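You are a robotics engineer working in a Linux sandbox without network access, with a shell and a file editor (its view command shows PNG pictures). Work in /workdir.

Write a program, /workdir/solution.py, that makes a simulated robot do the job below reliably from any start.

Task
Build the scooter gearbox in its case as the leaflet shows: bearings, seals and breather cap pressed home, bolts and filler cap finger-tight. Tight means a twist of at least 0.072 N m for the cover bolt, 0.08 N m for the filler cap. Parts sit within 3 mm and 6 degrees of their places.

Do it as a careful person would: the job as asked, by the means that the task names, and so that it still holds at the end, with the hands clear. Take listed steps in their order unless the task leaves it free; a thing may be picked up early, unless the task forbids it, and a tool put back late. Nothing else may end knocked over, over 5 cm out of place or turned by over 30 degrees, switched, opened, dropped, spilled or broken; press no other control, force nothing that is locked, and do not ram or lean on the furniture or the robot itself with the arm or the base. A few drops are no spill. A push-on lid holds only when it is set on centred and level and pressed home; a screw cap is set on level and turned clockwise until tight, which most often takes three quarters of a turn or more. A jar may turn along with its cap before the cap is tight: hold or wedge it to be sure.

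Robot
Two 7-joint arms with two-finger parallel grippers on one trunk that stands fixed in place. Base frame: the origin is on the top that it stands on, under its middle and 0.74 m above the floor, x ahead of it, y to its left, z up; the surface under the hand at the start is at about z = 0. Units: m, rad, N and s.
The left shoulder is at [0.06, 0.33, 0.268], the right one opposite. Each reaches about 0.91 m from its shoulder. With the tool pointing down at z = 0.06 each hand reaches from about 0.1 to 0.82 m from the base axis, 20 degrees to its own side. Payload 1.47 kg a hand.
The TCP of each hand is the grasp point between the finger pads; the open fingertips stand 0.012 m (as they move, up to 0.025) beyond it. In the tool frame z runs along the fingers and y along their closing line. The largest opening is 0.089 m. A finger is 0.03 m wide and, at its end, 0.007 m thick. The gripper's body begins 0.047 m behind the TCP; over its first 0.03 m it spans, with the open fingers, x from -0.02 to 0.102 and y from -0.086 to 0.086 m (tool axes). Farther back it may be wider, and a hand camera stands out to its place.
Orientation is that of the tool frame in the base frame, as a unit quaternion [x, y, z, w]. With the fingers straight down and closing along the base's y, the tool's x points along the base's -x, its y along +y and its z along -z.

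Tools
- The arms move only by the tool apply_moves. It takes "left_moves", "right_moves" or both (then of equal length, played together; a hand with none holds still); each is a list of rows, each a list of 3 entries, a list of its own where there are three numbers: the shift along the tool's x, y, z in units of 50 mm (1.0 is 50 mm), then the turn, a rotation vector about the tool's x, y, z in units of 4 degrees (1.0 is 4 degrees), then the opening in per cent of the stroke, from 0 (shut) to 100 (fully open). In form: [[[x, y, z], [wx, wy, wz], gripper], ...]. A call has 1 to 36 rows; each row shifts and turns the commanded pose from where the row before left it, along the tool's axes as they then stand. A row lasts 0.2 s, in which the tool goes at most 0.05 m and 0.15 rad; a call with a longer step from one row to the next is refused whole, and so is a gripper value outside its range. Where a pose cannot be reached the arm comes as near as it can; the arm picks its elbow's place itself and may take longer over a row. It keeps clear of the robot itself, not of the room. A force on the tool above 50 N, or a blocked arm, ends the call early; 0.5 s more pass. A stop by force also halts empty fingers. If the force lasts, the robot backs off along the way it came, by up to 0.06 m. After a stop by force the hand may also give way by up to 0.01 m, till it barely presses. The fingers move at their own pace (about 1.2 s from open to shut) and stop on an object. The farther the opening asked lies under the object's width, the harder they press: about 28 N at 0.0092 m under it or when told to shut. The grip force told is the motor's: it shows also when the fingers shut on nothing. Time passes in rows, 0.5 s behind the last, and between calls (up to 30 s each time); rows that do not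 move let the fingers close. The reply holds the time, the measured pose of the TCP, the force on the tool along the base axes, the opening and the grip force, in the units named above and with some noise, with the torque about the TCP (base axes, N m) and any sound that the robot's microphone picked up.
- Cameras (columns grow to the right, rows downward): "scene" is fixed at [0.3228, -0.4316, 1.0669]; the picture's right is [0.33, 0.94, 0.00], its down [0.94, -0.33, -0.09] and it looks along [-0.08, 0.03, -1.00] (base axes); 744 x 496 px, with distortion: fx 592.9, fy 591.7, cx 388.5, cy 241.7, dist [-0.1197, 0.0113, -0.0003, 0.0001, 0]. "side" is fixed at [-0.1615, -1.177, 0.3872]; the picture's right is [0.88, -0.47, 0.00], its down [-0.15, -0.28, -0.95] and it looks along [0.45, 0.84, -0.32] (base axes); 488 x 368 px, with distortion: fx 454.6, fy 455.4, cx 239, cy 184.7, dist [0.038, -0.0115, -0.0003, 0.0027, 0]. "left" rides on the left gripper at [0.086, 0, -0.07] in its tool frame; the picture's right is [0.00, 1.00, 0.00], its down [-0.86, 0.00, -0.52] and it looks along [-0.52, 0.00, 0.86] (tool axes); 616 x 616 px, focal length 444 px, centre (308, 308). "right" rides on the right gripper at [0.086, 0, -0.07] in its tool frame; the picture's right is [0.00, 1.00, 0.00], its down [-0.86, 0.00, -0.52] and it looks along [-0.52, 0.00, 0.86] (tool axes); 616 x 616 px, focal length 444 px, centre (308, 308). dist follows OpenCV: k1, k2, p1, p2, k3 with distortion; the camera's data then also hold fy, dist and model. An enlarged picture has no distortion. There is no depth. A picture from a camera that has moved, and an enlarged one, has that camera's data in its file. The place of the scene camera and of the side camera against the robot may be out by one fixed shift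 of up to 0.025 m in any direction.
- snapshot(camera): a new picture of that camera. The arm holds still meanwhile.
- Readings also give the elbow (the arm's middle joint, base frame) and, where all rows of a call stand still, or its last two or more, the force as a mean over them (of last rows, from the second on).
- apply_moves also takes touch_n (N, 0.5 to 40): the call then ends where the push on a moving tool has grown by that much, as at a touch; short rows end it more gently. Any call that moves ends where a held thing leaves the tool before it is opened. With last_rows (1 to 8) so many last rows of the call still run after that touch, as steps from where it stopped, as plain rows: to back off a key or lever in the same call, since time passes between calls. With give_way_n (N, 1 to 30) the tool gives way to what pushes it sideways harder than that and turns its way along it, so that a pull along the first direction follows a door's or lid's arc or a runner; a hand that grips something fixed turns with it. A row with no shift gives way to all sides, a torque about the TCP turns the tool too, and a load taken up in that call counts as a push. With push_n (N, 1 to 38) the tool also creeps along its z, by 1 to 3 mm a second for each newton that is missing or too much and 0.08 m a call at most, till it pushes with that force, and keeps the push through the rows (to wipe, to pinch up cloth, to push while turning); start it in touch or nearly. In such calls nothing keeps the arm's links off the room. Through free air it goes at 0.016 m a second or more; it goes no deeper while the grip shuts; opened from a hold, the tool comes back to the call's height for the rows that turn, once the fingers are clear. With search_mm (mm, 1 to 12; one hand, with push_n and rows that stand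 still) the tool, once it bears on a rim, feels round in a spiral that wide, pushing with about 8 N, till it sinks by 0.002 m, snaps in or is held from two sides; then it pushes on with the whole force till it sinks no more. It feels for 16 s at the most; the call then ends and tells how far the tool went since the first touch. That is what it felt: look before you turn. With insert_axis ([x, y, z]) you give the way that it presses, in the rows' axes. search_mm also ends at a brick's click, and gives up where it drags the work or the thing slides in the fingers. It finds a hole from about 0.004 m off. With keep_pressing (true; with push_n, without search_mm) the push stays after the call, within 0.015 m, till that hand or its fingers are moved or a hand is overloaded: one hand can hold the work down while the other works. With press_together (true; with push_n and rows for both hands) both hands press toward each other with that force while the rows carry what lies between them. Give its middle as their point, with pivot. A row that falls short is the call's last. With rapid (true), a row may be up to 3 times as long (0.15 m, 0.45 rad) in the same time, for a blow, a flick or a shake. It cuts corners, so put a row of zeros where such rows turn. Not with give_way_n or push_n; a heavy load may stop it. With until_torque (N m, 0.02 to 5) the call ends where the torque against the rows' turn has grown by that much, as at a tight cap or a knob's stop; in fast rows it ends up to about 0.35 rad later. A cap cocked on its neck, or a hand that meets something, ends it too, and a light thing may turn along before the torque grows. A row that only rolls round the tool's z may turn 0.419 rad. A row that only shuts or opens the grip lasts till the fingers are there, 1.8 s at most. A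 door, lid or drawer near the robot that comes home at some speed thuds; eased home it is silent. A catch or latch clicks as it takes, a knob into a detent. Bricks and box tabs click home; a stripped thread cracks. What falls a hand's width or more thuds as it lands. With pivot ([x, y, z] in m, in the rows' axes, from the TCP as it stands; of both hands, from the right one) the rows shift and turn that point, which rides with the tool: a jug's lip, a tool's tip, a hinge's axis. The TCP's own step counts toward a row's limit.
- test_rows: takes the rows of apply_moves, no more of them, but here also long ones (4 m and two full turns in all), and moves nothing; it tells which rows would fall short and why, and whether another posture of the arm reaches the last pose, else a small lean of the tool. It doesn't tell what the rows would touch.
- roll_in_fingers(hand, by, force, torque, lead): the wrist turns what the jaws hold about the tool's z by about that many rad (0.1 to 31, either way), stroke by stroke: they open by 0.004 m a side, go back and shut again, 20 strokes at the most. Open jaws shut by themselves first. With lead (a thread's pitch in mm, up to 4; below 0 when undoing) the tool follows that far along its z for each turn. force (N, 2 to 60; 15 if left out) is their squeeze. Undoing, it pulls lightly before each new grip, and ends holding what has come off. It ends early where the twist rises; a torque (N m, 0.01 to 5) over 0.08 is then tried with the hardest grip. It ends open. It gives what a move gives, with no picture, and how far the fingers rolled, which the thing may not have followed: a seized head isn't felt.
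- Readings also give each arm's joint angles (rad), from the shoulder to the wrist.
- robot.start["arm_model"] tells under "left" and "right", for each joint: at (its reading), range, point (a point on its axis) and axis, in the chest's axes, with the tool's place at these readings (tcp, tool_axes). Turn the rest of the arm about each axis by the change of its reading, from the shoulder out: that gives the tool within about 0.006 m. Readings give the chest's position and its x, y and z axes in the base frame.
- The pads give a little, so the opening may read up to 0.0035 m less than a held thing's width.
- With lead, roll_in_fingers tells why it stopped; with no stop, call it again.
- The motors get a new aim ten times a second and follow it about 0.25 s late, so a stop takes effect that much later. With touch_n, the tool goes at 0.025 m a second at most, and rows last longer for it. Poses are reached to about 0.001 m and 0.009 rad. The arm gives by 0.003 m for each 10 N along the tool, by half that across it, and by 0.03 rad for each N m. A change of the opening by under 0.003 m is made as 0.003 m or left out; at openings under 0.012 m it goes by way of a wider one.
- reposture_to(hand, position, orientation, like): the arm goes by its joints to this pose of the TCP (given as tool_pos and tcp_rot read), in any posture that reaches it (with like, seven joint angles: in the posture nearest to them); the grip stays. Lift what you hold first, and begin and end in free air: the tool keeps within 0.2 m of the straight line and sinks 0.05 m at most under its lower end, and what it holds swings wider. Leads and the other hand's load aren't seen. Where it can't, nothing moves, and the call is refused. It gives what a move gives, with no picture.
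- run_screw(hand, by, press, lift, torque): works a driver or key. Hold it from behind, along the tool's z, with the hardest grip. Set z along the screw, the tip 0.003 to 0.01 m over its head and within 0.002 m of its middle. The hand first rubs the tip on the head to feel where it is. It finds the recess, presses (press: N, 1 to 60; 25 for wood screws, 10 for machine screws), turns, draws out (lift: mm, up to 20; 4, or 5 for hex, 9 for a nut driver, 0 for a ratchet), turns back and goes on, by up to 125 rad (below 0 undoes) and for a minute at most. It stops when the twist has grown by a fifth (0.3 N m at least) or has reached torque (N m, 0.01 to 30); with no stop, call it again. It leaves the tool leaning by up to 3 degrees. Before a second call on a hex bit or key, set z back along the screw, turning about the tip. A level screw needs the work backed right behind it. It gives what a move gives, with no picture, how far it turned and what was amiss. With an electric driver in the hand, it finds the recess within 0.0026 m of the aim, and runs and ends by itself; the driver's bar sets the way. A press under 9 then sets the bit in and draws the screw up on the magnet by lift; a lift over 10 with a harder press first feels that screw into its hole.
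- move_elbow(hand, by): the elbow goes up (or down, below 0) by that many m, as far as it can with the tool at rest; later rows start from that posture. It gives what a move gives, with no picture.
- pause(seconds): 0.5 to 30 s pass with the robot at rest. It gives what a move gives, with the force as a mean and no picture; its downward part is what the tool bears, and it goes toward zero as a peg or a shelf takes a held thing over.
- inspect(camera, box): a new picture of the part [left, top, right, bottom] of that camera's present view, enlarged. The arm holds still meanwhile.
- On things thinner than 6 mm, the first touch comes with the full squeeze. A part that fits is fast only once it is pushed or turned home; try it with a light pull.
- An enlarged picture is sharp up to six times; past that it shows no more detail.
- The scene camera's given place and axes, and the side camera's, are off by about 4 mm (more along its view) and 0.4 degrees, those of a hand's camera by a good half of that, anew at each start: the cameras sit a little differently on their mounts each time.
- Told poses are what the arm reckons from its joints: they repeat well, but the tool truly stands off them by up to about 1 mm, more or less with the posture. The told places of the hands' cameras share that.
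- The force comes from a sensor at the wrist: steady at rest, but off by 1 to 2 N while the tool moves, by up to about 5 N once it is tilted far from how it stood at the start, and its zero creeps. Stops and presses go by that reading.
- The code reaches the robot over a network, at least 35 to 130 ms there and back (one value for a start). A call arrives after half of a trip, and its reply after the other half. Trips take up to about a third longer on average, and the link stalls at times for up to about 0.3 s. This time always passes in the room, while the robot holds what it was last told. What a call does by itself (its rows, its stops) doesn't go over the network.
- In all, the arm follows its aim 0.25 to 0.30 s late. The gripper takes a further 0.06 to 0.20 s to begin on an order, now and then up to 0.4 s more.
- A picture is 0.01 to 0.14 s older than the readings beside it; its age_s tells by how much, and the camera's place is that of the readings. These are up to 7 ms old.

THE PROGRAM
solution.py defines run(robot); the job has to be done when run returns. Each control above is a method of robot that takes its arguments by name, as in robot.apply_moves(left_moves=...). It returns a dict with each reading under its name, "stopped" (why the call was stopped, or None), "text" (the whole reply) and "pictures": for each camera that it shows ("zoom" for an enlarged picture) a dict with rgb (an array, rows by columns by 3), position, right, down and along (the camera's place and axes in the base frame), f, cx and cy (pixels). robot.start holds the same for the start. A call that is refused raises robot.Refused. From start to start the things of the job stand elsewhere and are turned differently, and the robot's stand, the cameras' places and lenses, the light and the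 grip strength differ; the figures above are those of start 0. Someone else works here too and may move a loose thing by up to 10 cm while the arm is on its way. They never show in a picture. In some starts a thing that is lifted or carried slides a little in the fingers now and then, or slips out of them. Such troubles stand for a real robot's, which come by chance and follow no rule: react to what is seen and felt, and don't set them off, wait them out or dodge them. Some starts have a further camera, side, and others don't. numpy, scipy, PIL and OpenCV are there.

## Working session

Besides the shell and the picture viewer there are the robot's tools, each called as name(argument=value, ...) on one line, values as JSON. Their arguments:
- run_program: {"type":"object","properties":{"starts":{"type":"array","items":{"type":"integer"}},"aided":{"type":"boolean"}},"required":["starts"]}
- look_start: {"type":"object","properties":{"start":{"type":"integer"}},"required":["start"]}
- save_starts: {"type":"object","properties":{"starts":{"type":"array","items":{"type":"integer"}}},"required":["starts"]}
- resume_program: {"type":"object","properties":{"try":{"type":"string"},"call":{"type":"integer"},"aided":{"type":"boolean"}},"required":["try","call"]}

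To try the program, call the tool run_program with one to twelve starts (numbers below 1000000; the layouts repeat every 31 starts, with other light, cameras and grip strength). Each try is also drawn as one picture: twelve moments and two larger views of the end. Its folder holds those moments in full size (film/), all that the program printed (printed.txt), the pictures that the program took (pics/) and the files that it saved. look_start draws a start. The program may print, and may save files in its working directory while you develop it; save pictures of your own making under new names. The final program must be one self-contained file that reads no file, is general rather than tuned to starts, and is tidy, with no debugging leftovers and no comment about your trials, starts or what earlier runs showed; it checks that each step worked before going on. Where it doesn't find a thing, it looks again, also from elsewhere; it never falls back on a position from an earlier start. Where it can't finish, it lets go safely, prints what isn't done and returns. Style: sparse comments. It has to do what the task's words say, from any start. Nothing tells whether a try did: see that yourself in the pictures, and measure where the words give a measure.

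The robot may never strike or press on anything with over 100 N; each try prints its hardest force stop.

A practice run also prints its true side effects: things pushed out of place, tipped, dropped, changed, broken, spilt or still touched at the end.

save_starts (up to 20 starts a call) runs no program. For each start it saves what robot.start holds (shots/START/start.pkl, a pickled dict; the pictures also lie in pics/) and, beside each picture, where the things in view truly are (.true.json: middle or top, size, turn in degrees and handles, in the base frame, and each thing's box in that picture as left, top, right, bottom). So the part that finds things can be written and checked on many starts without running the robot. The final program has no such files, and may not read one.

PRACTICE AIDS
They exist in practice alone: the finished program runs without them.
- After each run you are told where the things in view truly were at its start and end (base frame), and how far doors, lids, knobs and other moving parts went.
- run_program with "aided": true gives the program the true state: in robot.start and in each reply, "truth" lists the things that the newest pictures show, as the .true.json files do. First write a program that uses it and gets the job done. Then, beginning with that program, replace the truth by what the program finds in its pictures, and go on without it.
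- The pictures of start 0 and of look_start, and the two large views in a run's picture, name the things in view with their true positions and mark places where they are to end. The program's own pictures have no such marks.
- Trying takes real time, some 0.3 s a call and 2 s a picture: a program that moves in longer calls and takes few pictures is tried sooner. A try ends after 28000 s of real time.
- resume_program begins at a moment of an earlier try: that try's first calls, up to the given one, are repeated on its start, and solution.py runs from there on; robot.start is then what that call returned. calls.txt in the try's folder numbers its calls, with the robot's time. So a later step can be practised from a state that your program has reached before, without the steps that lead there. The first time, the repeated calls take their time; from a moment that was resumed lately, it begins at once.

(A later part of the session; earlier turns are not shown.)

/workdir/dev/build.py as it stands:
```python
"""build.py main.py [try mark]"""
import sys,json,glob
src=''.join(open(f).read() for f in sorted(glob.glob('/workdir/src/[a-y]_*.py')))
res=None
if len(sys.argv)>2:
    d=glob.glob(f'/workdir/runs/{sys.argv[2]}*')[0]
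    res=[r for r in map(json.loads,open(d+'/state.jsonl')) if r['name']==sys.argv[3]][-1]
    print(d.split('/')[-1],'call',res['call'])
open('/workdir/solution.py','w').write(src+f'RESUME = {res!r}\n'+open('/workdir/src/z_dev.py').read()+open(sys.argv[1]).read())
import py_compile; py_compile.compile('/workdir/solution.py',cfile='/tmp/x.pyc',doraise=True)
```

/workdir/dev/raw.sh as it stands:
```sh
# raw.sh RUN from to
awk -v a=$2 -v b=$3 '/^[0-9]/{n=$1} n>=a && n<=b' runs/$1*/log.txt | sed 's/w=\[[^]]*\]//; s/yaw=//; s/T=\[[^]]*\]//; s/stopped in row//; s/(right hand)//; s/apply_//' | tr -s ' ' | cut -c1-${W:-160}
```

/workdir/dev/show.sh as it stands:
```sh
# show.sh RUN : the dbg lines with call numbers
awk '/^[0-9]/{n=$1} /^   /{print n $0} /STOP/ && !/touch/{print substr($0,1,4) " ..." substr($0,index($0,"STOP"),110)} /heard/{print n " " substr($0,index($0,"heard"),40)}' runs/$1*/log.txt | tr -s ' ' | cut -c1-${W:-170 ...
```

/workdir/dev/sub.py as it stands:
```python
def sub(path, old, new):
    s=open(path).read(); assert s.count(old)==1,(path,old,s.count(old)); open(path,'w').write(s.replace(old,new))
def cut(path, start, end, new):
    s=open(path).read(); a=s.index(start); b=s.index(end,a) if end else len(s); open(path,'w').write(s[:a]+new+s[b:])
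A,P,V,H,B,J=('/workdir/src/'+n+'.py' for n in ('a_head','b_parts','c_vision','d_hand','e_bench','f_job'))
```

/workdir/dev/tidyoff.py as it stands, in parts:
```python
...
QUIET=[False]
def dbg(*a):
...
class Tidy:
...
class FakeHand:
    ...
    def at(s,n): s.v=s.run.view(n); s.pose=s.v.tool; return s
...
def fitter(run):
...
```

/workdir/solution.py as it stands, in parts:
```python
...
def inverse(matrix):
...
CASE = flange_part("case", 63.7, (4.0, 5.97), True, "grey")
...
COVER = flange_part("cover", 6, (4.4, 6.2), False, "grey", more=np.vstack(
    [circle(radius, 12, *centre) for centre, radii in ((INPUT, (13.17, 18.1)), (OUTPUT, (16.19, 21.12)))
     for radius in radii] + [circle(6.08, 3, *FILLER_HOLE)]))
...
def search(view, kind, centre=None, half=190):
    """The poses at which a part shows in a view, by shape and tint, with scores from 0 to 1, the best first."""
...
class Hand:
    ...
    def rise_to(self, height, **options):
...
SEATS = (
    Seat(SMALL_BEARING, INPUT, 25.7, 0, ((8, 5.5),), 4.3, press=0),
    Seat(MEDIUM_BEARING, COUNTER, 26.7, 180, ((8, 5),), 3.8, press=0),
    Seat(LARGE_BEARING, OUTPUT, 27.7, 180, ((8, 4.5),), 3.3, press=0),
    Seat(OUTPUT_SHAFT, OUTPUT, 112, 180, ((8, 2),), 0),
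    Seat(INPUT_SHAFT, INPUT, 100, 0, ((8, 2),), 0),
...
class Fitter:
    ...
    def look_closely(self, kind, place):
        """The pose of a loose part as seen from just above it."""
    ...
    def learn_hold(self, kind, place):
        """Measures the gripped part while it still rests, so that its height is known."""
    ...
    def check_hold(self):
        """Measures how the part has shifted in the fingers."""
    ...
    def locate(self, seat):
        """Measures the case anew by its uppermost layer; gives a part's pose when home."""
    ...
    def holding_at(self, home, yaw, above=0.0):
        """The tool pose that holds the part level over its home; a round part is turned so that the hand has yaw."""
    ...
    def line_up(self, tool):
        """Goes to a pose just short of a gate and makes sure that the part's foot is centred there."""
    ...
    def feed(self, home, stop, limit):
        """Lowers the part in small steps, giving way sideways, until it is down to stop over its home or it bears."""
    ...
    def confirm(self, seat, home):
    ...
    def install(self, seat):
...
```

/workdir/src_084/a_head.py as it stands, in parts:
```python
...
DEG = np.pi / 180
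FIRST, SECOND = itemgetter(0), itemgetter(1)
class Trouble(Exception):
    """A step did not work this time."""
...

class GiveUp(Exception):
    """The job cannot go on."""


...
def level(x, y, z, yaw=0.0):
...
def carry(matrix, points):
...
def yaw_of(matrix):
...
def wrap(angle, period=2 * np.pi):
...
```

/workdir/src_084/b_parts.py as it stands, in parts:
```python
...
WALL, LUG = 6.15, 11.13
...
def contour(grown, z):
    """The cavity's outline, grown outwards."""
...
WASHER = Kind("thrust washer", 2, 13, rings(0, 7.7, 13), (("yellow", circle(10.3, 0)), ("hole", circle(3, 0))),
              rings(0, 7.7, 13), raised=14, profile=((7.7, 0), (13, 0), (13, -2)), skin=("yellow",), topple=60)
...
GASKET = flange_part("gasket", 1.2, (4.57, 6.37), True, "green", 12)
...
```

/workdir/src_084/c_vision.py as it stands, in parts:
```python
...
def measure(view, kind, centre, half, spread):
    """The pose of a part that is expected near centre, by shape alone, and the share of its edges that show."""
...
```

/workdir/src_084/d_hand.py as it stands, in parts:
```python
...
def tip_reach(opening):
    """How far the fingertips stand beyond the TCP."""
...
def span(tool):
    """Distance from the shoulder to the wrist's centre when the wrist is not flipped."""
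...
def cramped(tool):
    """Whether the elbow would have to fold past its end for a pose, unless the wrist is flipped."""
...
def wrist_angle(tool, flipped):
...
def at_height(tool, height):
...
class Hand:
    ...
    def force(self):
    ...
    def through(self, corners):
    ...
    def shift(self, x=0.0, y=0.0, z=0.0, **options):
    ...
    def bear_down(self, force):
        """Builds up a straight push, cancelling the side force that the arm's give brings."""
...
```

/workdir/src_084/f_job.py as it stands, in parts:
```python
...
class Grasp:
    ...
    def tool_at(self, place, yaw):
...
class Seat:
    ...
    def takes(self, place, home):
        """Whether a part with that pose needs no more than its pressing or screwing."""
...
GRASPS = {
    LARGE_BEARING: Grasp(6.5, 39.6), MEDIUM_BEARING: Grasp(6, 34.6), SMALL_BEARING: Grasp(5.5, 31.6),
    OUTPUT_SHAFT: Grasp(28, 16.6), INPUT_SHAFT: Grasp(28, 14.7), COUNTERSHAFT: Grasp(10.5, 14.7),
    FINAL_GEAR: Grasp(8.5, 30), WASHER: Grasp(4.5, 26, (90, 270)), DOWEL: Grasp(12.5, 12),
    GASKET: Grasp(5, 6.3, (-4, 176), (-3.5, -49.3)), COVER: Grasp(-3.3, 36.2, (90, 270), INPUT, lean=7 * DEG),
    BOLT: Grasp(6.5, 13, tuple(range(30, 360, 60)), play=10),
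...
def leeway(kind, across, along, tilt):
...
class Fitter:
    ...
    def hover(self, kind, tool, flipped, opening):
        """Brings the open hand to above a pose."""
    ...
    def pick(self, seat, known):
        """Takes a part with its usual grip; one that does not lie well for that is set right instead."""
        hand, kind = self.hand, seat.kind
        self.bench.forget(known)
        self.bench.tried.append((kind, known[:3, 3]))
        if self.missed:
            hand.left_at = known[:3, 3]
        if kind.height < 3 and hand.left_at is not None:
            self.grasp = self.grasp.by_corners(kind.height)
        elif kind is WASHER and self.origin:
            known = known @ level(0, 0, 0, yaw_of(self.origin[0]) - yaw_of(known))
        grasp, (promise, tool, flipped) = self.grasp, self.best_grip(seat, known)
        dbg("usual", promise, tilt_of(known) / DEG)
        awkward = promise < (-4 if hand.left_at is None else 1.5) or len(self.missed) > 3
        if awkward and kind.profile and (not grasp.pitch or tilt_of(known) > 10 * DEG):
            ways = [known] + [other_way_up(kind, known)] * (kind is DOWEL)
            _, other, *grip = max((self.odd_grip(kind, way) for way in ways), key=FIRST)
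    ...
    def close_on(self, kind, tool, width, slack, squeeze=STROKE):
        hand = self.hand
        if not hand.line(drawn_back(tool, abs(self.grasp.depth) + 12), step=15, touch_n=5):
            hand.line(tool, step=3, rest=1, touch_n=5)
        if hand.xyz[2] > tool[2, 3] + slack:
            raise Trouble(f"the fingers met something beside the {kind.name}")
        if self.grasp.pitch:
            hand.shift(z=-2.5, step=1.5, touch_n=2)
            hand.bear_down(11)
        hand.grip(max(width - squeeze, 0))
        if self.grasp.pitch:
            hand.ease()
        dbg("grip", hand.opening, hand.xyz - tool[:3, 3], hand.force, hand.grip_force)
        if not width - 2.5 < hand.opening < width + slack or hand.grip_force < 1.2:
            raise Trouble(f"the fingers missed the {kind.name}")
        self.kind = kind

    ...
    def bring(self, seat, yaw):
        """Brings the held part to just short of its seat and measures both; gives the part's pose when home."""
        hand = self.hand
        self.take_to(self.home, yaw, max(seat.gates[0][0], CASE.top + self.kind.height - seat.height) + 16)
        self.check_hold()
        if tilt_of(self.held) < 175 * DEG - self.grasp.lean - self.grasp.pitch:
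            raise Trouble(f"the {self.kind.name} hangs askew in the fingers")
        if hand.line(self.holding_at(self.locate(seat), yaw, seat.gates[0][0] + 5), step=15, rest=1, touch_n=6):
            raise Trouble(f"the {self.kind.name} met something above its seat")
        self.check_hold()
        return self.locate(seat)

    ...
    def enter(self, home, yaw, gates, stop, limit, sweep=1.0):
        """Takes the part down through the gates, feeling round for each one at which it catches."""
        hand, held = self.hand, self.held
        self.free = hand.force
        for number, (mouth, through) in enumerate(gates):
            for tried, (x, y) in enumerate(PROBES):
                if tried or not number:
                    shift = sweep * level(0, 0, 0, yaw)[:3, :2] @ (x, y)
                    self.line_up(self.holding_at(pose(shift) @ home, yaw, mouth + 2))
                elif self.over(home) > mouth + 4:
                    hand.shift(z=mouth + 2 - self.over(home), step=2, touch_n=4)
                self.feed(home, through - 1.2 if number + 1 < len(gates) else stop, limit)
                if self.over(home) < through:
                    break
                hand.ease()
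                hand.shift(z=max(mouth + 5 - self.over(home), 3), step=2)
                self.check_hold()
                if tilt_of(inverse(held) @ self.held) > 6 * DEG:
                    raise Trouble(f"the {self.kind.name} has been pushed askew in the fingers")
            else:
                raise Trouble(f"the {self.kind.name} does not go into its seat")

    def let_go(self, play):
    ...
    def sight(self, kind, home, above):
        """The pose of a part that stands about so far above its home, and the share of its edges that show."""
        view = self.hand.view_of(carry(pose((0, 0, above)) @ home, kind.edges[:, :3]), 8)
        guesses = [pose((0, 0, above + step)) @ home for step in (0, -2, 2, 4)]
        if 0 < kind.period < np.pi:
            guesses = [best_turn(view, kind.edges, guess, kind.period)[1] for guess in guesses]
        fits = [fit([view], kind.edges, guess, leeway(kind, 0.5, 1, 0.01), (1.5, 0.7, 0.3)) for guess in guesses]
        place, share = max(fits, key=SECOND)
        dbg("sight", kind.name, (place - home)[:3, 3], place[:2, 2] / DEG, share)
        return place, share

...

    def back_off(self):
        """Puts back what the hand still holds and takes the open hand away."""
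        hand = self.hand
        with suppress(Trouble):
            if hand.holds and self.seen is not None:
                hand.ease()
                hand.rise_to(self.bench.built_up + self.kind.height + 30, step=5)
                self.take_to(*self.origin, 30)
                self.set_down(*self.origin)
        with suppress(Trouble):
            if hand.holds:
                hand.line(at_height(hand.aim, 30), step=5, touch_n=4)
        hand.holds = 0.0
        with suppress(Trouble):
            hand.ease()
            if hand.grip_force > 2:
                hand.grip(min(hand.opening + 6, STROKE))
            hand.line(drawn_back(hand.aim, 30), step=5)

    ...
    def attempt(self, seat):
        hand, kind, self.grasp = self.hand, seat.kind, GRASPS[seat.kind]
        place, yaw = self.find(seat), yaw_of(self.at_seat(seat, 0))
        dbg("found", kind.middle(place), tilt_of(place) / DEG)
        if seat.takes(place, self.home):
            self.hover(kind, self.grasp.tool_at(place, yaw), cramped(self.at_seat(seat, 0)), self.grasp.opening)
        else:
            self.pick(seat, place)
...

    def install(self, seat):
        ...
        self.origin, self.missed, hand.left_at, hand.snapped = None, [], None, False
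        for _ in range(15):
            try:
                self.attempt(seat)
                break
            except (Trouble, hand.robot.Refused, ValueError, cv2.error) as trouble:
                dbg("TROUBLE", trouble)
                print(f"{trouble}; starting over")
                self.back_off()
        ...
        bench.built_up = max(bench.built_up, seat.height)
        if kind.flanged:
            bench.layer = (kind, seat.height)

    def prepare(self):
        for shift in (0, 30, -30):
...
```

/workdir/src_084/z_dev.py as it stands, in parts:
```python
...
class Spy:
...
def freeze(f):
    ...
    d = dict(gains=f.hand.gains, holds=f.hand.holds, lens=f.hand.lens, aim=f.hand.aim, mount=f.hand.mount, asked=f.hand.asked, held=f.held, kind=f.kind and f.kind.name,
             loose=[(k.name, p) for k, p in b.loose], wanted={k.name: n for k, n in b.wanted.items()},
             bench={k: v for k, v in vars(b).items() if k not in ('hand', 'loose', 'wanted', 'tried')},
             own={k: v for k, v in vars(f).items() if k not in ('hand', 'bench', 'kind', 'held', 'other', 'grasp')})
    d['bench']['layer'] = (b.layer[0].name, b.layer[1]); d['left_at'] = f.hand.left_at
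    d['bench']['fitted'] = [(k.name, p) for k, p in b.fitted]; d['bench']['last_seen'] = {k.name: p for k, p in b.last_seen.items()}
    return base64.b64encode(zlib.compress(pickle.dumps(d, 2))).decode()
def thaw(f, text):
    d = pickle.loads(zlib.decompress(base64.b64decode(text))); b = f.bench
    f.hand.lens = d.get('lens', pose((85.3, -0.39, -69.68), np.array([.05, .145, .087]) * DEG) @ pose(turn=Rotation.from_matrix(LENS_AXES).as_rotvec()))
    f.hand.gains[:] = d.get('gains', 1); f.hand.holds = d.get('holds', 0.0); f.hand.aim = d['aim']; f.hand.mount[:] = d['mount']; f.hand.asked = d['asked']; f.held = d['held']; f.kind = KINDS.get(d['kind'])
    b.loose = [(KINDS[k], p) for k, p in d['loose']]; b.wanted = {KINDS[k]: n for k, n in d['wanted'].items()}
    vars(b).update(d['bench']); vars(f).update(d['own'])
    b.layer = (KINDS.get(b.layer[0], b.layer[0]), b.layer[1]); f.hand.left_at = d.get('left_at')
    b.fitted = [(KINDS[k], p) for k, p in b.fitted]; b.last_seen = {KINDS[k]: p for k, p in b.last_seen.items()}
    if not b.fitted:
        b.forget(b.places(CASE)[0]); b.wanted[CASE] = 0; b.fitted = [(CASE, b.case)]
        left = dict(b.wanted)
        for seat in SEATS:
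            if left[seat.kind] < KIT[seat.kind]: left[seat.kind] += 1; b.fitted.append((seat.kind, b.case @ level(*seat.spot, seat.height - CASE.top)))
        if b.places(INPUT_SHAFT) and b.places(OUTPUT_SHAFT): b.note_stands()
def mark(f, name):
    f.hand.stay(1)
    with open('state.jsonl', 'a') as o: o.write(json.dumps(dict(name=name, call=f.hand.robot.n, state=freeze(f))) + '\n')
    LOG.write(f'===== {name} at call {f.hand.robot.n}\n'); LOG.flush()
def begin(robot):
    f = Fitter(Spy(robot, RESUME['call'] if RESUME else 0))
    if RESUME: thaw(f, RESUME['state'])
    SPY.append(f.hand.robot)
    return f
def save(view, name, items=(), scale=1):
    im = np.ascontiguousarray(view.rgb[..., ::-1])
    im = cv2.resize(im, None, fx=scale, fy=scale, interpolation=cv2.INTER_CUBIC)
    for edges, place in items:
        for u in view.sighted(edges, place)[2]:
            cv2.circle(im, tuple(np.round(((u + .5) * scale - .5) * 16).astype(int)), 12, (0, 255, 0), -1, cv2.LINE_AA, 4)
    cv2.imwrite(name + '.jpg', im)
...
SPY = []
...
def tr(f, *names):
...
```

```bash
cd /workdir && python - <<'E'
exec(open('/workdir/dev/sub.py').read())
sub(A,'''class GiveUp(Exception):''','''class Jammed(Trouble):
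    """A part did not go into its seat."""


class GiveUp(Exception):''')
sub(J,'''                    raise Trouble(f"the {self.kind.name} has been pushed askew in the fingers")
            else:
                raise Trouble(f"the {self.kind.name} does not go into its seat")''','''                    raise Trouble(f"the {self.kind.name} has been pushed askew in the fingers")
            else:
                raise Jammed(f"the {self.kind.name} does not go into its seat")''')
sub(J,'''        for _ in range(15):
            try:
                self.attempt(seat)
                break
            except (Trouble, hand.robot.Refused, ValueError, cv2.error) as trouble:
                dbg("TROUBLE", trouble)
''','''        patience = 15
        while patience > 0:
            try:
                self.attempt(seat)
                break
            except (Trouble, hand.robot.Refused, ValueError, cv2.error) as trouble:
                dbg("TROUBLE", trouble)
                patience -= 4 if isinstance(trouble, Jammed) else 1
''')
sub(J,'''        place, share = max(fits, key=SECOND)
        dbg("sight"''','''        if kind.flanged:
            fits.append(measure(view, kind, guesses[-1], 6, leeway(kind, 2, 2, 0.05)))
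        place, share = max(fits, key=SECOND)
        dbg("sight"''')
sub(J,'''            raise Trouble(f"the {self.kind.name} hangs askew in the fingers")
''','''            raise Trouble(f"the {self.kind.name} hangs askew in the fingers")
        if self.kind is GASKET and tip_reach(hand.opening) - self.held[2, 3] > seat.stop + 2.3:
            raise Trouble("the gasket has slid up between the fingers")
''')
sub(J,'''        if kind.height < 3 and hand.left_at is not None:
''','''        lies_flat = kind is WASHER or kind is GASKET and (self.missed or carry(known, (*self.grasp.spot, 0))[2] < 5)
        if lies_flat and hand.left_at is not None:
''')
sub(J,'''        if self.grasp.pitch:
            hand.shift(z=-2.5, step=1.5, touch_n=2)
            hand.bear_down(11)
''','''        if self.grasp.pitch and (hand.shift(z=-2.5, step=1.5, touch_n=2) or kind is not GASKET or hand.force[2] > 2):
            hand.bear_down(11)
''')
sub(J,'''    def back_off(self):
''','''    def square_up(self):
        """Lines the gasket up with the wall under it by pinching both together on each long side."""
        hand = self.hand
        for side in (1, -1):
            grasp, yaw = replace(self.grasp, spot=(12, 50 * side)), yaw_of(hand.pose)
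            tool = grasp.tool_at(self.home, yaw + wrap(yaw_of(self.home) + 2 * side * DEG - yaw, np.pi))
            hand.asked = grasp.opening
            hand.through([at_height(each, 160) for each in (hand.aim, tool)])
            self.close_on(GASKET, tool, grasp.width, 2.5, 3)
            self.let_go(6)

    def back_off(self):
''')
sub(J,'''        if seat.takes(place, self.home):
            self.hover(''','''        if kind is GASKET and np.linalg.norm((place - self.home) @ (*self.grasp.spot, 0, 1)) < 5:
            self.square_up()
        elif seat.takes(place, self.home):
            self.hover(''')
E
grep -n "def revisit" -A8 src/f_job.py; python - <<'E'
exec(open('/workdir/dev/tidyoff.py').read())
c=contour(WALL/2,0); print(c[abs(c[:,0]-12)<1.5])
for x in (240,290):
    case=level(x,-430,63.7,-90*DEG); home=case@level(0,0,1.6)
    for turn in (0,-4,176):
        t=GRASPS[GASKET].tool_at(home,yaw_of(home)+turn*DEG); print(x,turn,t[:3,3],cramped(t),wrist_angle(t,cramped(t)))
        for side in (1,-1):
            t2=replace(GRASPS[GASKET],spot=(12,50*side)).tool_at(home,yaw_of(home)+turn*DEG); print('     ',t2[:3,3],cramped(t2),cramped(at_height(t2,160)),span(at_height(t2,160)),wrist_angle(t2,cramped(t)))
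E
```

```text
627:    def revisit(self, seat):
628-        """The pose of a part that left the fingers at its seat, if it is still there."""
629-        kind, mouth = seat.kind, seat.gates[0][0]
630-        tool = self.at_seat(seat, 0)
631-        self.hover(kind, pose((0, 0, mouth)) @ tool, cramped(tool), self.grasp.opening)
632-        self.home = self.locate(seat)
633-        view = self.hand.view_of(carry(self.home, ((0, 0, 0), (0, 0, mouth))), kind.radius + 12)
634-        guesses = [pose((0, 0, z)) @ self.home for z in np.arange(0, mouth + 4, 4)]
635-        place, share = max((measure(view, kind, guess, 6, leeway(kind, 2, 2, 0.05)) for guess in guesses),
[[ 11.91  49.88   0.    -0.04   1.     0.  ]
 [ 10.6  -49.83   0.    -0.04  -1.     0.  ]
 [ 13.09 -49.92   0.    -0.04  -1.     0.  ]]
240 0 [ 190.7  -426.5    84.79] True 1.6848046176540805
      [ 290.   -442.     84.79] False False 227.28027211378128 1.8676378435893106
      [ 190.   -442.     84.79] True False 168.69775880010138 1.6096416150490294
240 -4 [ 190.7  -426.5    84.79] True 1.7546177877338538
      [ 290.   -442.     84.79] False False 227.28027211378128 1.937451013669084
      [ 190.   -442.     84.79] True False 168.69775880010138 1.6794547851288026
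240 176 [ 190.7  -426.5    84.79] True -1.38697486585594
      [ 290.   -442.     84.79] False False 227.28027211378134 -1.2041416399207092
      [ 190.   -442.     84.79] True False 168.69775880010144 -1.4621378684609907
290 0 [ 240.7  -426.5    84.79] True 1.8302934155271036
      [ 340.   -442.     84.79] False False 264.95750067071344 1.9402899496825317
      [ 240.   -442.     84.79] False False 194.4659353203023 1.7641970087846737
290 -4 [ 240.7  -426.5    84.79] True 1.9001065856068768
      [ 340.   -442.     84.79] False False 264.95750067071344 2.010103119762305
      [ 240.   -442.     84.79] False False 194.4659353203023 1.834010178864447
290 176 [ 240.7  -426.5    84.79] True -1.2414860679829167
      [ 340.   -442.     84.79] False False 264.95750067071344 -1.1314895338274886
      [ 240.   -442.     84.79] False False 194.46593532030232 -1.3075824747253464
```

```bash
cd /workdir && grep -h "touch_n=2" runs/07[5-9]*/log.txt runs/08[0-3]*/log.txt | grep "2\.5\]" | sed 's/.*F=\(\[[^]]*\]\).*o=\([0-9.]*\)\/[0-9]*/\1 o=\2/' | tr -s ' ' | cut -c1-45 | paste - - - - | head -30
```

```text
[-0.2 -0.1 0.3] o=36.7 STOP stopped in row 2 	[-0.1 -0.2 0. ] o=36.7 STOP stopped in row 2 	[-0.3 -0.1 0.4] o=36.0 STOP stopped in row 2 	[-0.4 0.2 0.9] o=40.0 STOP stopped in row 2 (
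[ 0.1 -0.3 0.6] o=40.0 STOP stopped in row 2 	[-0.3 -0.2 0.2] o=39.6 STOP stopped in row 2 	[-0.2 0. 0.4] o=39.2 STOP stopped in row 2 (r	[-0.3 0.2 0.2] o=40.0 STOP stopped in row 2 (
[-0.2 0.4 0.8] o=44.4 STOP stopped in row 2 (	[-0.7 0.3 1.6] o=33.6 STOP stopped in row 3 (	[-0.4 0. -0.4] o=34.0 || stops so far: 1, the	[0. 0.4 0.7] o=40.0 STOP stopped in row 2 (ri
[ 0.1 -0.1 0.6] o=39.6 STOP stopped in row 2 	[-0.1 -0.3 0.7] o=39.2 STOP stopped in row 2 	[-0.3 0.1 1.1] o=40.0 STOP stopped in row 2 (	[-0.1 0.3 0.6] o=31.2 STOP stopped in row 10 
[-0.7 0.5 0.2] o=37.7 STOP stopped in row 2 (	[-0.2 0. 0. ] o=30.8 STOP stopped in row 2 (r	[-0.6 0.5 1. ] o=31.6 STOP stopped in row 2 (	[-0.5 0.7 1.6] o=30.4 STOP stopped in row 2 (
[-0.4 0.2 0.4] o=34.0 STOP stopped in row 2 (	[-0.2 0. 0.1] o=34.0 STOP stopped in row 2 (r	[-0.6 0.2 0.4] o=10.8 STOP stopped in row 2 (	[-0.3 0.6 0.8] o=31.6 STOP stopped in row 1 (
[-0.3 0.5 0.9] o=30.8 STOP stopped in row 2 (	[-0.9 0.7 1.7] o=31.6 STOP stopped in row 2 (	[-0.4 0.1 0.9] o=31.2 STOP stopped in row 2 (	
```

```bash
cd /workdir && python - <<'E'
exec(open('/workdir/dev/sub.py').read())
sub(J,'''        if self.grasp.pitch and (hand.shift(z=-2.5, step=1.5, touch_n=2) or kind is not GASKET or hand.force[2] > 2):
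''','''        if self.grasp.pitch and hand.shift(z=-4, step=1.5, touch_n=2):
''')
exec(open('/workdir/dev/tidyoff.py').read())
QUIET[0]=True
r=Tidy('084_start826'); f=fitter(r); f.kind=GASKET; f.grasp=GRASPS[GASKET]
f.hand.at(717); p=search(f.hand.v,GASKET)[0][1]; p=f.look_closely(GASKET,level(*p[:2,3],GASKET.top,yaw_of(p)))
f.hand.at(721); f.learn_hold(GASKET,p); yaw=yaw_of(f.hand.pose)
f.hand.at(750); c=search(f.hand.v,COVER)[0][1]; c=level(*c[:2,3],COVER.top,yaw_of(c))
S=dict(mount=r.mount,case=r.case,gains=r.gains,origin=p,yaw=np.array(yaw),held=f.held,seen=f.seen,cover=c)
open('/workdir/dev/g826.py','w').write('S = {k: np.array(v) for k, v in '+repr({k:v.tolist() for k,v in S.items()})+'''.items()}
_attempt = Fitter.attempt
DONE = []
def attempt(self, seat):
    if DONE: return _attempt(self, seat)
    DONE.append(1); hand = self.hand
    self.grasp, self.kind, self.origin = GRASPS[GASKET], GASKET, (S['origin'], float(S['yaw']))
    self.held, self.seen, self.clearness = S['held'], S['seen'], 0.66
    hand.holds, hand.asked = hand.opening, 0
    self.check_hold(); self.home = self.locate(seat)
    pivot = level(*PIVOT, 0)
    wrong = self.home @ pivot @ level(*OFF[:2], 0, OFF[2] * DEG) @ inverse(pivot)
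    self.free = hand.force
    self.line_up(self.holding_at(wrong, 0, 12))
    self.feed(wrong, STOP, 2)
    self.let_go(6)
    self.confirm(seat, self.home)
Fitter.attempt = attempt
def run(robot):
    f = Fitter(Spy(robot, 679)); SPY.append(f.hand.robot); b = f.bench
    f.hand.mount[:] = S['mount']; f.hand.gains[:] = S['gains']
    b.case = S['case']; b.fitted = [(CASE, b.case)]; b.wanted[CASE] = 0; b.loose = [(COVER, S['cover'])]
    b.stands = [(402, -435, 25, 17)]; b.last_seen[GASKET] = S['origin'][:3, 3]
    for seat in SEATS[:10]:
        b.wanted[seat.kind] -= 1; b.fitted.append((seat.kind, b.case @ level(*seat.spot, seat.height - CASE.top))); b.built_up = max(b.built_up, seat.height)
    _use = Hand.use
    def use(self, control, **k):
        if self.robot.n > 679 + CALLS: raise GiveUp('too many calls')
        return _use(self, control, **k)
    Hand.use = use
    try:
        for seat in SEATS[10:LAST]: f.install(seat)
        f.hand.rise_to(240)
    except GiveUp as e: print(e)
''')
E
python dev/build.py dev/g826.py && echo "PIVOT = DOWEL_HOLES[1]; OFF = (0, 0, -2.1); STOP = 5; LAST = 11; CALLS = 110" >> solution.py
```

```text
(no output)
```

resume_program(try="084_start826", call=679)

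```text
start 826: the program ran to its end; ended at 980 s after 111 calls; force stops 0; side effects: none; picture: runs/085_start826/film.png
truly, at the start (base frame, m): input shaft middle [0.439, -0.358, 0.047], turned -116.0 degrees; countershaft middle [0.402, -0.435, 0.032], turned -116.0 degrees; output shaft middle [0.365, -0.511, 0.052], turned -116.0 degrees; final gear middle [0.265, -0.65, 0.011], turned -89.0 degrees; thrust washer middle [0.359, -0.601, 0.015], turned -82.0 degrees; hollow dowel middle [0.178, -0.614, 0.009], turned -112.0 degrees; hollow dowel middle [0.181, -0.736, 0.009], turned -91.0 degrees; case gasket middle [0.395, -0.177, 0.013], turned -89.0 degrees; gearbox cover middle [0.213, -0.134, 0.009], turned -99.0 degrees; small ball bearing middle [0.102, -0.501, 0.005], turned -117.0 degrees; medium ball bearing middle [0.032, -0.605, 0.006], turned -70.0 degrees; large ball bearing middle [0.056, -0.745, 0.006], turned -114.0 degrees; cover bolt middle [0.426, -0.635, 0.018], turned -78.0 degrees; cover bolt middle [0.433, -0.67, 0.018], turned -78.0 degrees; cover bolt middle [0.441, -0.706, 0.018], turned -78.0 degrees; cover bolt middle [0.448, -0.741, 0.018], turned -78.0 degrees
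truly, at the end (base frame, m): input shaft middle [0.24, -0.373, 0.059], turned -117.0 degrees; countershaft middle [0.24, -0.423, 0.045], turned -130.0 degrees; output shaft middle [0.24, -0.477, 0.066], turned -126.0 degrees; final gear middle [0.24, -0.477, 0.054], turned -70.0 degrees; thrust washer middle [0.24, -0.423, 0.059], turned -88.0 degrees; hollow dowel middle [0.298, -0.413, 0.065], turned -67.0 degrees; hollow dowel middle [0.179, -0.475, 0.065], turned -95.0 degrees; case gasket middle [0.24, -0.434, 0.07], turned -92.0 degrees; gearbox cover middle [0.213, -0.134, 0.009], turned -99.0 degrees; small ball bearing middle [0.24, -0.373, 0.021], turned -59.0 degrees; medium ball bearing middle [0.24, -0.423, 0.022], turned -2.0 degrees; large ball bearing middle [0.24, -0.477, 0.022], turned -71.0 degrees; cover bolt middle [0.426, -0.635, 0.018], turned -78.0 degrees; cover bolt middle [0.433, -0.67, 0.018], turned -78.0 degrees; cover bolt middle [0.441, -0.706, 0.018], turned -78.0 degrees; cover bolt middle [0.448, -0.741, 0.018], turned -78.0 degrees
the gasket does not sit in its place; starting over
the fingers met something beside the gasket; starting over
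the fingers met something beside the gasket; starting over
the fingers met something beside the gasket; starting over
the fingers met something beside the gasket; starting over
the fingers met something beside the gasket; starting over
the fingers met something beside the gasket; starting over
the fingers met something beside the gasket; starting over
the fingers met something beside the gasket; starting over
the fingers met something beside the gasket; starting over
too many calls
```

```bash
cd /workdir; W=170 bash dev/raw.sh 085 680 718
```

```text
680 inspec box=[0, 0, 616, 616]
 hold [ -0.26 -49.43 19.75] [-0.23 -0.14 0.31] -0.04 [-0.08 -0.1 ] 0.65
681 snapsh
 locate [0.2 0.18 0.11] 0.02 0.51
682 r2 d=[ 0.2 -1.4 3.2] g=0.0 touch_n=6 -> t=838 p=[ 192.6 -427.4 96.6] 83.8 tilt=[-0.1 -0.1] F=[ 0.2 -0.3 -0.5] o=6.5/28
 lined [-0.05 -0.15 -0.45]
683 r1 d=[0. 0. 1.3] g=0.0 -> t=839 p=[ 192.8 -427.2 95.2] 83.8 tilt=[-0.1 -0.1] F=[ 0.2 -0.5 -0.5] o=6.5/27
684 r1 d=[0. 0. 1.3] g=0.0 -> t=840 p=[ 193.3 -427.1 94.2] 83.8 tilt=[ 0.1 -0.1] F=[ 0. -0.5 0.1] o=6.5/28
685 r1 d=[0. 0. 1.3] g=0.0 -> t=841 p=[ 193.4 -427.1 93.4] 83.8 tilt=[ 0.1 -0.1] F=[ 0.4 -0.5 0.4] o=6.5/28
686 r1 d=[0. 0. 1.3] g=0.0 -> t=842 p=[ 193.3 -427.3 91.7] 83.8 tilt=[ 0.1 -0.1] F=[-0.2 -0.4 0.7] o=6.5/27
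687 r1 d=[0. 0. 1.3] g=0.0 -> t=842 p=[ 193.2 -427.2 91. ] 83.8 tilt=[ 0.1 -0.1] F=[-0.3 -0.4 0.7] o=6.5/27
688 r1 d=[0. 0. 1.3] g=0.0 -> t=843 p=[ 193.4 -427.3 88.8] 83.8 tilt=[ 0.1 -0.1] F=[-0.3 -0.4 0.6] o=6.7/28
 fed 3.89 [-0.6 -0.1 1.3]
689 r2 d=[0. 0. 0.] g=12.7 -> t=844 p=[ 193.3 -427.3 88.8] 83.8 tilt=[ 0.1 -0.1] F=[ 0.3 -0.4 -0.5] o=12.7/0
690 r4 d=[ -0.1 -0. -15. ] g=12.7 -> t=846 p=[ 192.9 -427. 103.9] 83.8 tilt=[ 0.1 -0.1] F=[ 0.1 -0.2 -0.3] o=12.7/0
691 r6 d=[ -0.3 -0.2 -81.2] g=12.7 -> t=848 p=[ 193.1 -426.6 185.3] 83.8 tilt=[ 0.2 -0.1] F=[ 0.2 -0.3 -0.3] o=12.7/0
692 inspec box=[0, 0, 466, 466]
 sight gasket [ 1.84 -2.79 5.83] [-4.77 0.47] 0.86
 TROUBLE the gasket does not sit in its place
693 r7 d=[ -0.1 0. -30. ] g=12.7 -> t=850 p=[ 192.7 -426.5 215. ] 83.8 tilt=[ 0.1 -0.1] F=[ 0.3 -0.4 -0.3] o=12.7/0
694 r2 d=[ 25.5 -43.7 0. ] g=18.3 -> t=851 p=[ 233.8 -457.2 214.5] 83.8 tilt=[0. 0.] F=[ 0.3 -0.3 -0.5] o=18.0/0
695 repost -> t=854 p=[ 232.9 -458.2 209.7] -89.8 tilt=[-0.1 -0.1] F=[ 0.1 -0.2 -0.5] o=18.0/0
696 r2 d=[ 31.1 -42. 0. ] g=18.3 -> t=855 p=[ 190.9 -427. 210.2] -89.8 tilt=[ 0. -0.2] F=[ 0.2 -0.3 -0.4] o=18.0/0
697 r2 d=[0. 0. 0.2] g=18.3 -> t=856 p=[ 191. -427.1 210.2] -89.8 tilt=[-0.1 -0.1] F=[ 0.1 -0.5 -0.4] o=18.0/0
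698 snapsh
 locate [ 0.28 -0.11 0.01] 0.05 0.46
699 inspec box=[147, 13, 616, 482]
 revisit [ 1.97 -2.48 5.5 ] [-4.98 0.57] 0.89 1.00
 found [ 242.44 -432.8 70.21] 5.02
700 r6 d=[-16.7 99.4 49.8] g=18.3 -> t=859 p=[ 290.8 -442.5 160.2] -87.9 tilt=[-0.2 -0.1] F=[ 0.3 -0.2 -0.3] o=18.0/0
701 r4 d=[ 0. 0. 58.3] g=18.3 touch_n=5 -> t=862 p=[ 290.4 -442.1 102.3] -88.1 tilt=[-0.2 -0. ] F=[ 0.2 -0.3 -0.6] o=18.0/0
702 r7 d=[ 0. 0. 17.] g=18.3 touch_n=5 -> t=863 p=[ 291.5 -442.3 99.1] -88.1 tilt=[-0.2 -0. ] F=[-0.1 -0.3 1.2] o=18.0/0 STOP 3 : touch
 TROUBLE the fingers met something beside the gasket
703 r7 d=[ 0. 0. -30.] g=18.3 -> t=866 p=[ 290.7 -442.4 129.6] -87.9 tilt=[-0.2 -0. ] F=[ 0.3 -0.4 -0.7] o=18.0/0
704 r3 d=[ 0. 0. -80.9] g=18.3 -> t=867 p=[ 290.4 -442.7 210.4] -87.9 tilt=[0.2 0. ] F=[ 0.5 -0.7 -0.5] o=18.0/0
705 repost -> t=868 p=[ 232.7 -458.2 210.3] -90.2 tilt=[0. 0.] F=[ 0.5 -0.3 -0.6] o=18.0/0
706 r2 d=[ 31.1 -42. 0. ] g=18.3 -> t=869 p=[ 191.4 -427.1 210.3] -90.2 tilt=[ 0.1 -0.1] F=[ 0.3 -0.4 -0.6] o=18.0/0
707 r2 d=[0. 0. 0.2] g=18.3 -> t=870 p=[ 191.4 -427.2 210.2] -90.2 tilt=[0. 0.] F=[ 0.4 -0.4 -0.5] o=18.0/0
708 snapsh
 locate [ 0.19 -0.15 -0.04] 0.04 0.45
709 inspec box=[147, 12, 616, 481]
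 revisit [ 1.91 -2.52 5.56] [-4.89 0.36] 0.90 1.00
 found [ 242.28 -432.88 70.22] 4.91
710 r6 d=[-16.8 99.3 49.8] g=18.3 -> t=873 p=[ 290.2 -442.6 160. ] -88.1 tilt=[-0.2 -0.1] F=[ 0.2 -0.4 -0.7] o=18.0/0
711 r4 d=[ 0. 0. 58.3] g=18.3 touch_n=5 -> t=876 p=[ 289.8 -442.3 102. ] -88.2 tilt=[-0.1 -0.1] F=[ 0.3 -0.3 -0.5] o=18.0/0
712 r7 d=[ 0. 0. 17.] g=18.3 touch_n=5 -> t=877 p=[ 290.1 -442.6 99.2] -88.1 tilt=[-0.1 0.1] F=[ 0.3 -0.5 0.5] o=18.0/0 STOP 3 : touch
 TROUBLE the fingers met something beside the gasket
713 r6 d=[ 0. 0. -30.] g=18.3 -> t=879 p=[ 290.7 -442.6 129.2] -88.1 tilt=[-0.1 -0.1] F=[ 0.4 -0.4 -0.7] o=18.0/0
714 r3 d=[ 0. 0. -80.8] g=18.3 -> t=880 p=[ 290.6 -442.5 209.8] -88.2 tilt=[-0.1 -0.1] F=[ 0.2 -0.2 -0.7] o=18.0/0
715 repost -> t=881 p=[ 233. -458.1 210. ] -89.8 tilt=[0.2 0. ] F=[ 0.3 -0.2 -0.6] o=18.0/0
716 r2 d=[ 31.1 -42. 0. ] g=18.3 -> t=882 p=[ 190.8 -427.2 209.8] -89.8 tilt=[ 0.1 -0.2] F=[ 0.5 -0.3 -0.5] o=18.0/0
717 r2 d=[0. 0. 0.2] g=18.3 -> t=883 p=[ 190.9 -427.2 209.8] -89.8 tilt=[0. 0.] F=[ 0.5 -0.4 -0.5] o=18.0/0
718 snapsh
 locate [ 0.33 -0.12 -0.05] 0.04 0.47
```

```bash
cd /workdir && python - <<'E'
exec(open('/workdir/dev/sub.py').read())
sub(J,'''        for side in (1, -1):
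            grasp, yaw = replace(self.grasp, spot=(12, 50 * side))''','''        for side in (-1, 1):
            grasp, yaw = replace(self.grasp, spot=(14, 50 * side))''')
E
cat >> dev/g826.py <<'E'
_let_go = Fitter.let_go
def let_go(self, play):
    _let_go(self, play)
    tr(self, 'gasket')
Fitter.let_go = let_go
E
python dev/build.py dev/g826.py && echo "PIVOT = DOWEL_HOLES[1]; OFF = (0, 0, -2.1); STOP = 5; LAST = 11; CALLS = 75" >> solution.py
```

```text
(no output)
```

resume_program(try="084_start826", call=679, aided=true)

```text
start 826: the program ran to its end; ended at 887 s after 42 calls; force stops 0; side effects: none; picture: runs/086_start826/film.png
truly, at the start (base frame, m): input shaft middle [0.439, -0.358, 0.047], turned -116.0 degrees; countershaft middle [0.402, -0.435, 0.032], turned -116.0 degrees; output shaft middle [0.365, -0.511, 0.052], turned -116.0 degrees; final gear middle [0.265, -0.65, 0.011], turned -89.0 degrees; thrust washer middle [0.359, -0.601, 0.015], turned -82.0 degrees; hollow dowel middle [0.178, -0.614, 0.009], turned -112.0 degrees; hollow dowel middle [0.181, -0.736, 0.009], turned -91.0 degrees; case gasket middle [0.395, -0.177, 0.013], turned -89.0 degrees; gearbox cover middle [0.213, -0.134, 0.009], turned -99.0 degrees; small ball bearing middle [0.102, -0.501, 0.005], turned -117.0 degrees; medium ball bearing middle [0.032, -0.605, 0.006], turned -70.0 degrees; large ball bearing middle [0.056, -0.745, 0.006], turned -114.0 degrees; cover bolt middle [0.426, -0.635, 0.018], turned -78.0 degrees; cover bolt middle [0.433, -0.67, 0.018], turned -78.0 degrees; cover bolt middle [0.441, -0.706, 0.018], turned -78.0 degrees; cover bolt middle [0.448, -0.741, 0.018], turned -78.0 degrees
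truly, at the end (base frame, m): input shaft middle [0.24, -0.373, 0.059], turned -117.0 degrees; countershaft middle [0.24, -0.423, 0.045], turned -130.0 degrees; output shaft middle [0.24, -0.477, 0.066], turned -126.0 degrees; final gear middle [0.24, -0.477, 0.054], turned -70.0 degrees; thrust washer middle [0.24, -0.423, 0.059], turned -88.0 degrees; hollow dowel middle [0.298, -0.413, 0.065], turned -67.0 degrees; hollow dowel middle [0.179, -0.475, 0.065], turned -95.0 degrees; case gasket middle [0.239, -0.431, 0.065], turned -90.0 degrees; gearbox cover middle [0.213, -0.134, 0.009], turned -99.0 degrees; small ball bearing middle [0.24, -0.373, 0.021], turned -59.0 degrees; medium ball bearing middle [0.24, -0.423, 0.022], turned -2.0 degrees; large ball bearing middle [0.24, -0.477, 0.022], turned -71.0 degrees; cover bolt middle [0.426, -0.635, 0.018], turned -78.0 degrees; cover bolt middle [0.433, -0.67, 0.018], turned -78.0 degrees; cover bolt middle [0.441, -0.706, 0.018], turned -78.0 degrees; cover bolt middle [0.448, -0.741, 0.018], turned -78.0 degrees
the gasket does not sit in its place; starting over
```

```bash
cd /workdir; W=150 bash dev/raw.sh 086 690 735
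```

```text
690 r1 d=[0. 0. 1.3] g=0.0 -> t=845 p=[ 192.8 -427.2 91.7] 84.0 tilt=[0.1 0.2] F=[0.3 0. 0. ] o=6.5/28
691 r1 d=[0. 0. 1.3] g=0.0 -> t=846 p=[ 192.8 -427.1 91.5] 83.9 tilt=[0. 0.2] F=[0.1 0.5 2.1] o=6.5/27
 fed 6.63 [-0.2 0.8 2.8]
692 r1 d=[-0.3 -0.3 -1.3] g=0.0 -> t=847 p=[ 193.2 -427.1 91.6] 83.8 tilt=[-0.1 0.2] F=[-1.3 1.1 0.6] o=6.5/28
693 r2 d=[0. 0. 0.] g=12.5 -> t=848 p=[ 193.2 -427.1 91.6] 83.8 tilt=[0.5 0.1] F=[ 0.2 -0.2 -0.4] o=12.7/0
694 r4 d=[ -0.1 -0. -15. ] g=12.5 -> t=849 p=[ 193.5 -427.2 106.7] 83.8 tilt=[0.5 0.1] F=[ 0.1 -0.4 -0.5] o=12.7/0
695 snapsh
 T case gasket [0.241, -0.434, 0.07] -93.00 5 [0.062, 0.079]
696 r6 d=[ -0.3 -0.2 -78.8] g=12.5 -> t=851 p=[ 192.6 -426.5 185.2] 83.8 tilt=[0.5 0.1] F=[ 0.2 -0.4 -0.7] o=12.7/0
697 inspec box=[0, 0, 467, 467]
 sight gasket [ 2.11 -2.48 5.63] [-5.09 1.03] 0.86
 TROUBLE the gasket does not sit in its place
698 r7 d=[ -0.1 0. -30. ] g=12.5 -> t=854 p=[ 192.6 -426.4 214.5] 83.8 tilt=[0.5 0.1] F=[ 0.1 -0.2 -0.6] o=12.7/0
699 r2 d=[ 25.4 -43.7 0. ] g=18.3 -> t=855 p=[ 233.6 -456.7 215.3] 83.8 tilt=[ 0.1 -0.1] F=[ 0.3 -0.2 -0.5] o=18.0/0
700 repost -> t=858 p=[ 232.8 -457.9 210.1] -90.0 tilt=[ 0. -0.2] F=[ 0.3 -0.1 -0.3] o=18.0/0
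701 r2 d=[ 31.1 -42. 0. ] g=18.3 -> t=859 p=[ 190.5 -426.7 210.4] -89.9 tilt=[ 0.1 -0.2] F=[ 0.3 -0.4 -0.3] o=18.0/0
702 r2 d=[0. 0. 0.2] g=18.3 -> t=860 p=[ 190.8 -426.8 210.3] -89.9 tilt=[ 0. -0.2] F=[ 0.4 -0.2 -0.5] o=18.0/0
703 snapsh
 locate [ 0.35 0.05 -0.02] 0.03 0.48
704 inspec box=[147, 12, 616, 481]
 revisit [ 2.06 -2.58 5.42] [-5.31 1.1 ] 0.90 1.00
 found [ 242.6 -432.75 70.11] 5.43
705 r4 d=[-17.5 -0.3 49.8] g=18.3 -> t=863 p=[ 190.7 -444.3 159.9] -91.9 tilt=[ 0.1 -0.2] F=[ 0.2 -0.2 -0.7] o=18.0/0
706 r4 d=[ 0. 0. 58.2] g=18.3 touch_n=5 -> t=866 p=[ 190.4 -444.2 102.1] -91.9 tilt=[ 0.1 -0.2] F=[ 0.3 -0.6 -0.4] o=18.0/0
707 r7 d=[ 0. 0. 17.] g=18.3 touch_n=5 -> t=868 p=[ 190.2 -444.3 85. ] -91.9 tilt=[-0. -0.2] F=[ 0.3 -0.3 -0.5] o=18.0/0
708 r2 d=[0. 0. 0.] g=3.3 -> t=870 p=[ 190.2 -444.3 85. ] -92.1 tilt=[-0.3 -0.2] F=[-2.2 0.2 -0.3] o=6.0/17
 grip 6.00 [-0.3 -0.1 0.23] [-2.2 0.2 -0.3] 17.20
709 r2 d=[0. 0. 0.] g=12.0 -> t=871 p=[ 190.5 -444.2 85. ] -92.1 tilt=[ 0.1 -0.2] F=[ 0.4 -0.6 -0.4] o=12.0/0
710 r4 d=[ 0. 0. -15.] g=12.0 -> t=873 p=[ 190.9 -444.4 100.4] -92.1 tilt=[ 0.2 -0.3] F=[ 0.3 -0.4 -0.7] o=12.0/0
711 snapsh
 T case gasket [0.239, -0.431, 0.065] -90.00 0 [0.064, 0.066]
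712 r6 d=[ 1.2 100. -60.2] g=18.3 -> t=874 p=[ 290.8 -443.9 160.1] -88.1 tilt=[-0.1 0.1] F=[ 0.1 0.2 -0.8] o=18.0/0
713 r4 d=[ 0. 0. 58.3] g=18.3 touch_n=5 -> t=878 p=[ 290.1 -444.1 101.6] -88.1 tilt=[0.1 0.1] F=[ 0.1 -0.3 -0.5] o=18.0/0
714 r7 d=[ 0. 0. 17.] g=18.3 touch_n=5 -> t=880 p=[ 290.5 -444.3 85.1] -88.1 tilt=[-0. 0.2] F=[ 0.5 -0.3 -0.4] o=18.0/0
715 r2 d=[0. 0. 0.] g=3.3 -> t=881 p=[ 289.8 -444.5 85. ] -87.9 tilt=[-0.2 0.1] F=[-2.5 0.8 0.7] o=6.0/28
 grip 6.00 [-0.7 -0.41 0.29] [-2.5 0.8 0.7] 27.70
716 r2 d=[0. 0. 0.] g=12.0 -> t=882 p=[ 290.3 -444.7 84.8] -87.9 tilt=[ 0.2 -0.1] F=[ 0.3 -0.2 -0.5] o=12.0/0
717 r4 d=[ 0. 0. -15.] g=12.0 -> t=884 p=[ 291.2 -444.6 100.5] -87.9 tilt=[0.2 0. ] F=[ 0.4 -0.3 -0.8] o=12.0/0
718 snapsh
 T case gasket [0.239, -0.431, 0.065] -90.00 0 [0.064, 0.066]
719 r6 d=[ 0. 0. -85.6] g=12.0 -> t=886 p=[ 290.5 -444.1 186.6] -87.9 tilt=[0.3 0. ] F=[ 0.4 -0.1 -0.8] o=12.0/0
720 inspec box=[0, 0, 494, 494]
 sight gasket [-0.26 0.21 -0.51] [-0.02 -0.06] 0.86
721 r2 d=[ 0. 0. -54.7] g=12.0 -> t=887 p=[ 290.7 -443.9 240.9] -87.9 tilt=[0.3 0. ] F=[ 0.2 -0.1 -0.8] o=12.0/0
```

```bash
cd /workdir && python dev/build.py dev/g826.py && echo "PIVOT = DOWEL_HOLES[1]; OFF = (0, 0, 3.0); STOP = 5; LAST = 11; CALLS = 75" >> solution.py
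```

```text
(no output)
```

resume_program(try="084_start826", call=679, aided=true)

```text
start 826: the program ran to its end; ended at 892 s after 47 calls; force stops 0; side effects: none; picture: runs/087_start826/film.png
truly, at the start (base frame, m): input shaft middle [0.439, -0.358, 0.047], turned -116.0 degrees; countershaft middle [0.402, -0.435, 0.032], turned -116.0 degrees; output shaft middle [0.365, -0.511, 0.052], turned -116.0 degrees; final gear middle [0.265, -0.65, 0.011], turned -89.0 degrees; thrust washer middle [0.359, -0.601, 0.015], turned -82.0 degrees; hollow dowel middle [0.178, -0.614, 0.009], turned -112.0 degrees; hollow dowel middle [0.181, -0.736, 0.009], turned -91.0 degrees; case gasket middle [0.395, -0.177, 0.013], turned -89.0 degrees; gearbox cover middle [0.213, -0.134, 0.009], turned -99.0 degrees; small ball bearing middle [0.102, -0.501, 0.005], turned -117.0 degrees; medium ball bearing middle [0.032, -0.605, 0.006], turned -70.0 degrees; large ball bearing middle [0.056, -0.745, 0.006], turned -114.0 degrees; cover bolt middle [0.426, -0.635, 0.018], turned -78.0 degrees; cover bolt middle [0.433, -0.67, 0.018], turned -78.0 degrees; cover bolt middle [0.441, -0.706, 0.018], turned -78.0 degrees; cover bolt middle [0.448, -0.741, 0.018], turned -78.0 degrees
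truly, at the end (base frame, m): input shaft middle [0.24, -0.373, 0.059], turned -117.0 degrees; countershaft middle [0.24, -0.423, 0.045], turned -130.0 degrees; output shaft middle [0.24, -0.477, 0.066], turned -126.0 degrees; final gear middle [0.24, -0.477, 0.054], turned -70.0 degrees; thrust washer middle [0.24, -0.423, 0.059], turned -88.0 degrees; hollow dowel middle [0.298, -0.413, 0.065], turned -67.0 degrees; hollow dowel middle [0.179, -0.475, 0.065], turned -95.0 degrees; case gasket middle [0.239, -0.431, 0.065], turned -90.0 degrees; gearbox cover middle [0.213, -0.134, 0.009], turned -99.0 degrees; small ball bearing middle [0.24, -0.373, 0.021], turned -59.0 degrees; medium ball bearing middle [0.24, -0.423, 0.022], turned -2.0 degrees; large ball bearing middle [0.24, -0.477, 0.022], turned -71.0 degrees; cover bolt middle [0.426, -0.635, 0.018], turned -78.0 degrees; cover bolt middle [0.433, -0.67, 0.018], turned -78.0 degrees; cover bolt middle [0.441, -0.706, 0.018], turned -78.0 degrees; cover bolt middle [0.448, -0.741, 0.018], turned -78.0 degrees
the gasket does not sit in its place; starting over
```

```bash
cd /workdir && bash dev/show.sh 087 | cut -c1-130; python dev/build.py dev/g826.py && echo "PIVOT = DOWEL_HOLES[0]; OFF = (0, 0, 2.0); STOP = 9.5; LAST = 11; CALLS = 95" >> solution.py
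```

```text
680 hold [ -0.26 -49.43 19.75] [-0.01 0.07 0.21] -0.13 [-0.08 -0.13] 0.66
681 locate [0.07 0.09 0.1 ] 0.02 0.53
682 lined [0.89 0.35 0.19]
684 lined [-0.64 -0.52 0.02]
686 lined [ 0.76 0.12 -0.48]
688 lined [0.56 0.22 0.22]
697 fed 5.23 [0.1 0. 1.2]
700 T case gasket [0.237, -0.428, 0.07] -87.00 5 [0.062, 0.079]
702 sight gasket [-2.06 3.36 4.97] [-4.92 0.65] 0.88
702 TROUBLE the gasket does not sit in its place
708 locate [ 0.26 0.19 -0.11] 0.02 0.40
709 revisit [-2.26 3.36 5.22] [-5.11 0.75] 0.90 1.00
709 found [ 238.19 -426.67 69.81] 5.17
713 grip 6.00 [-0.2 0.05 -0.08] [ 0.6 -1.2 -0.6] 16.60
716 T case gasket [0.239, -0.431, 0.065] -90.00 0 [0.064, 0.066]
720 grip 6.00 [-0.7 0.25 0.4 ] [-2.5 0.5 0.4] 27.40
723 T case gasket [0.239, -0.431, 0.065] -90.00 0 [0.064, 0.066]
725 sight gasket [-0.44 -0.12 -0.06] [-0.08 -0.04] 0.86
```

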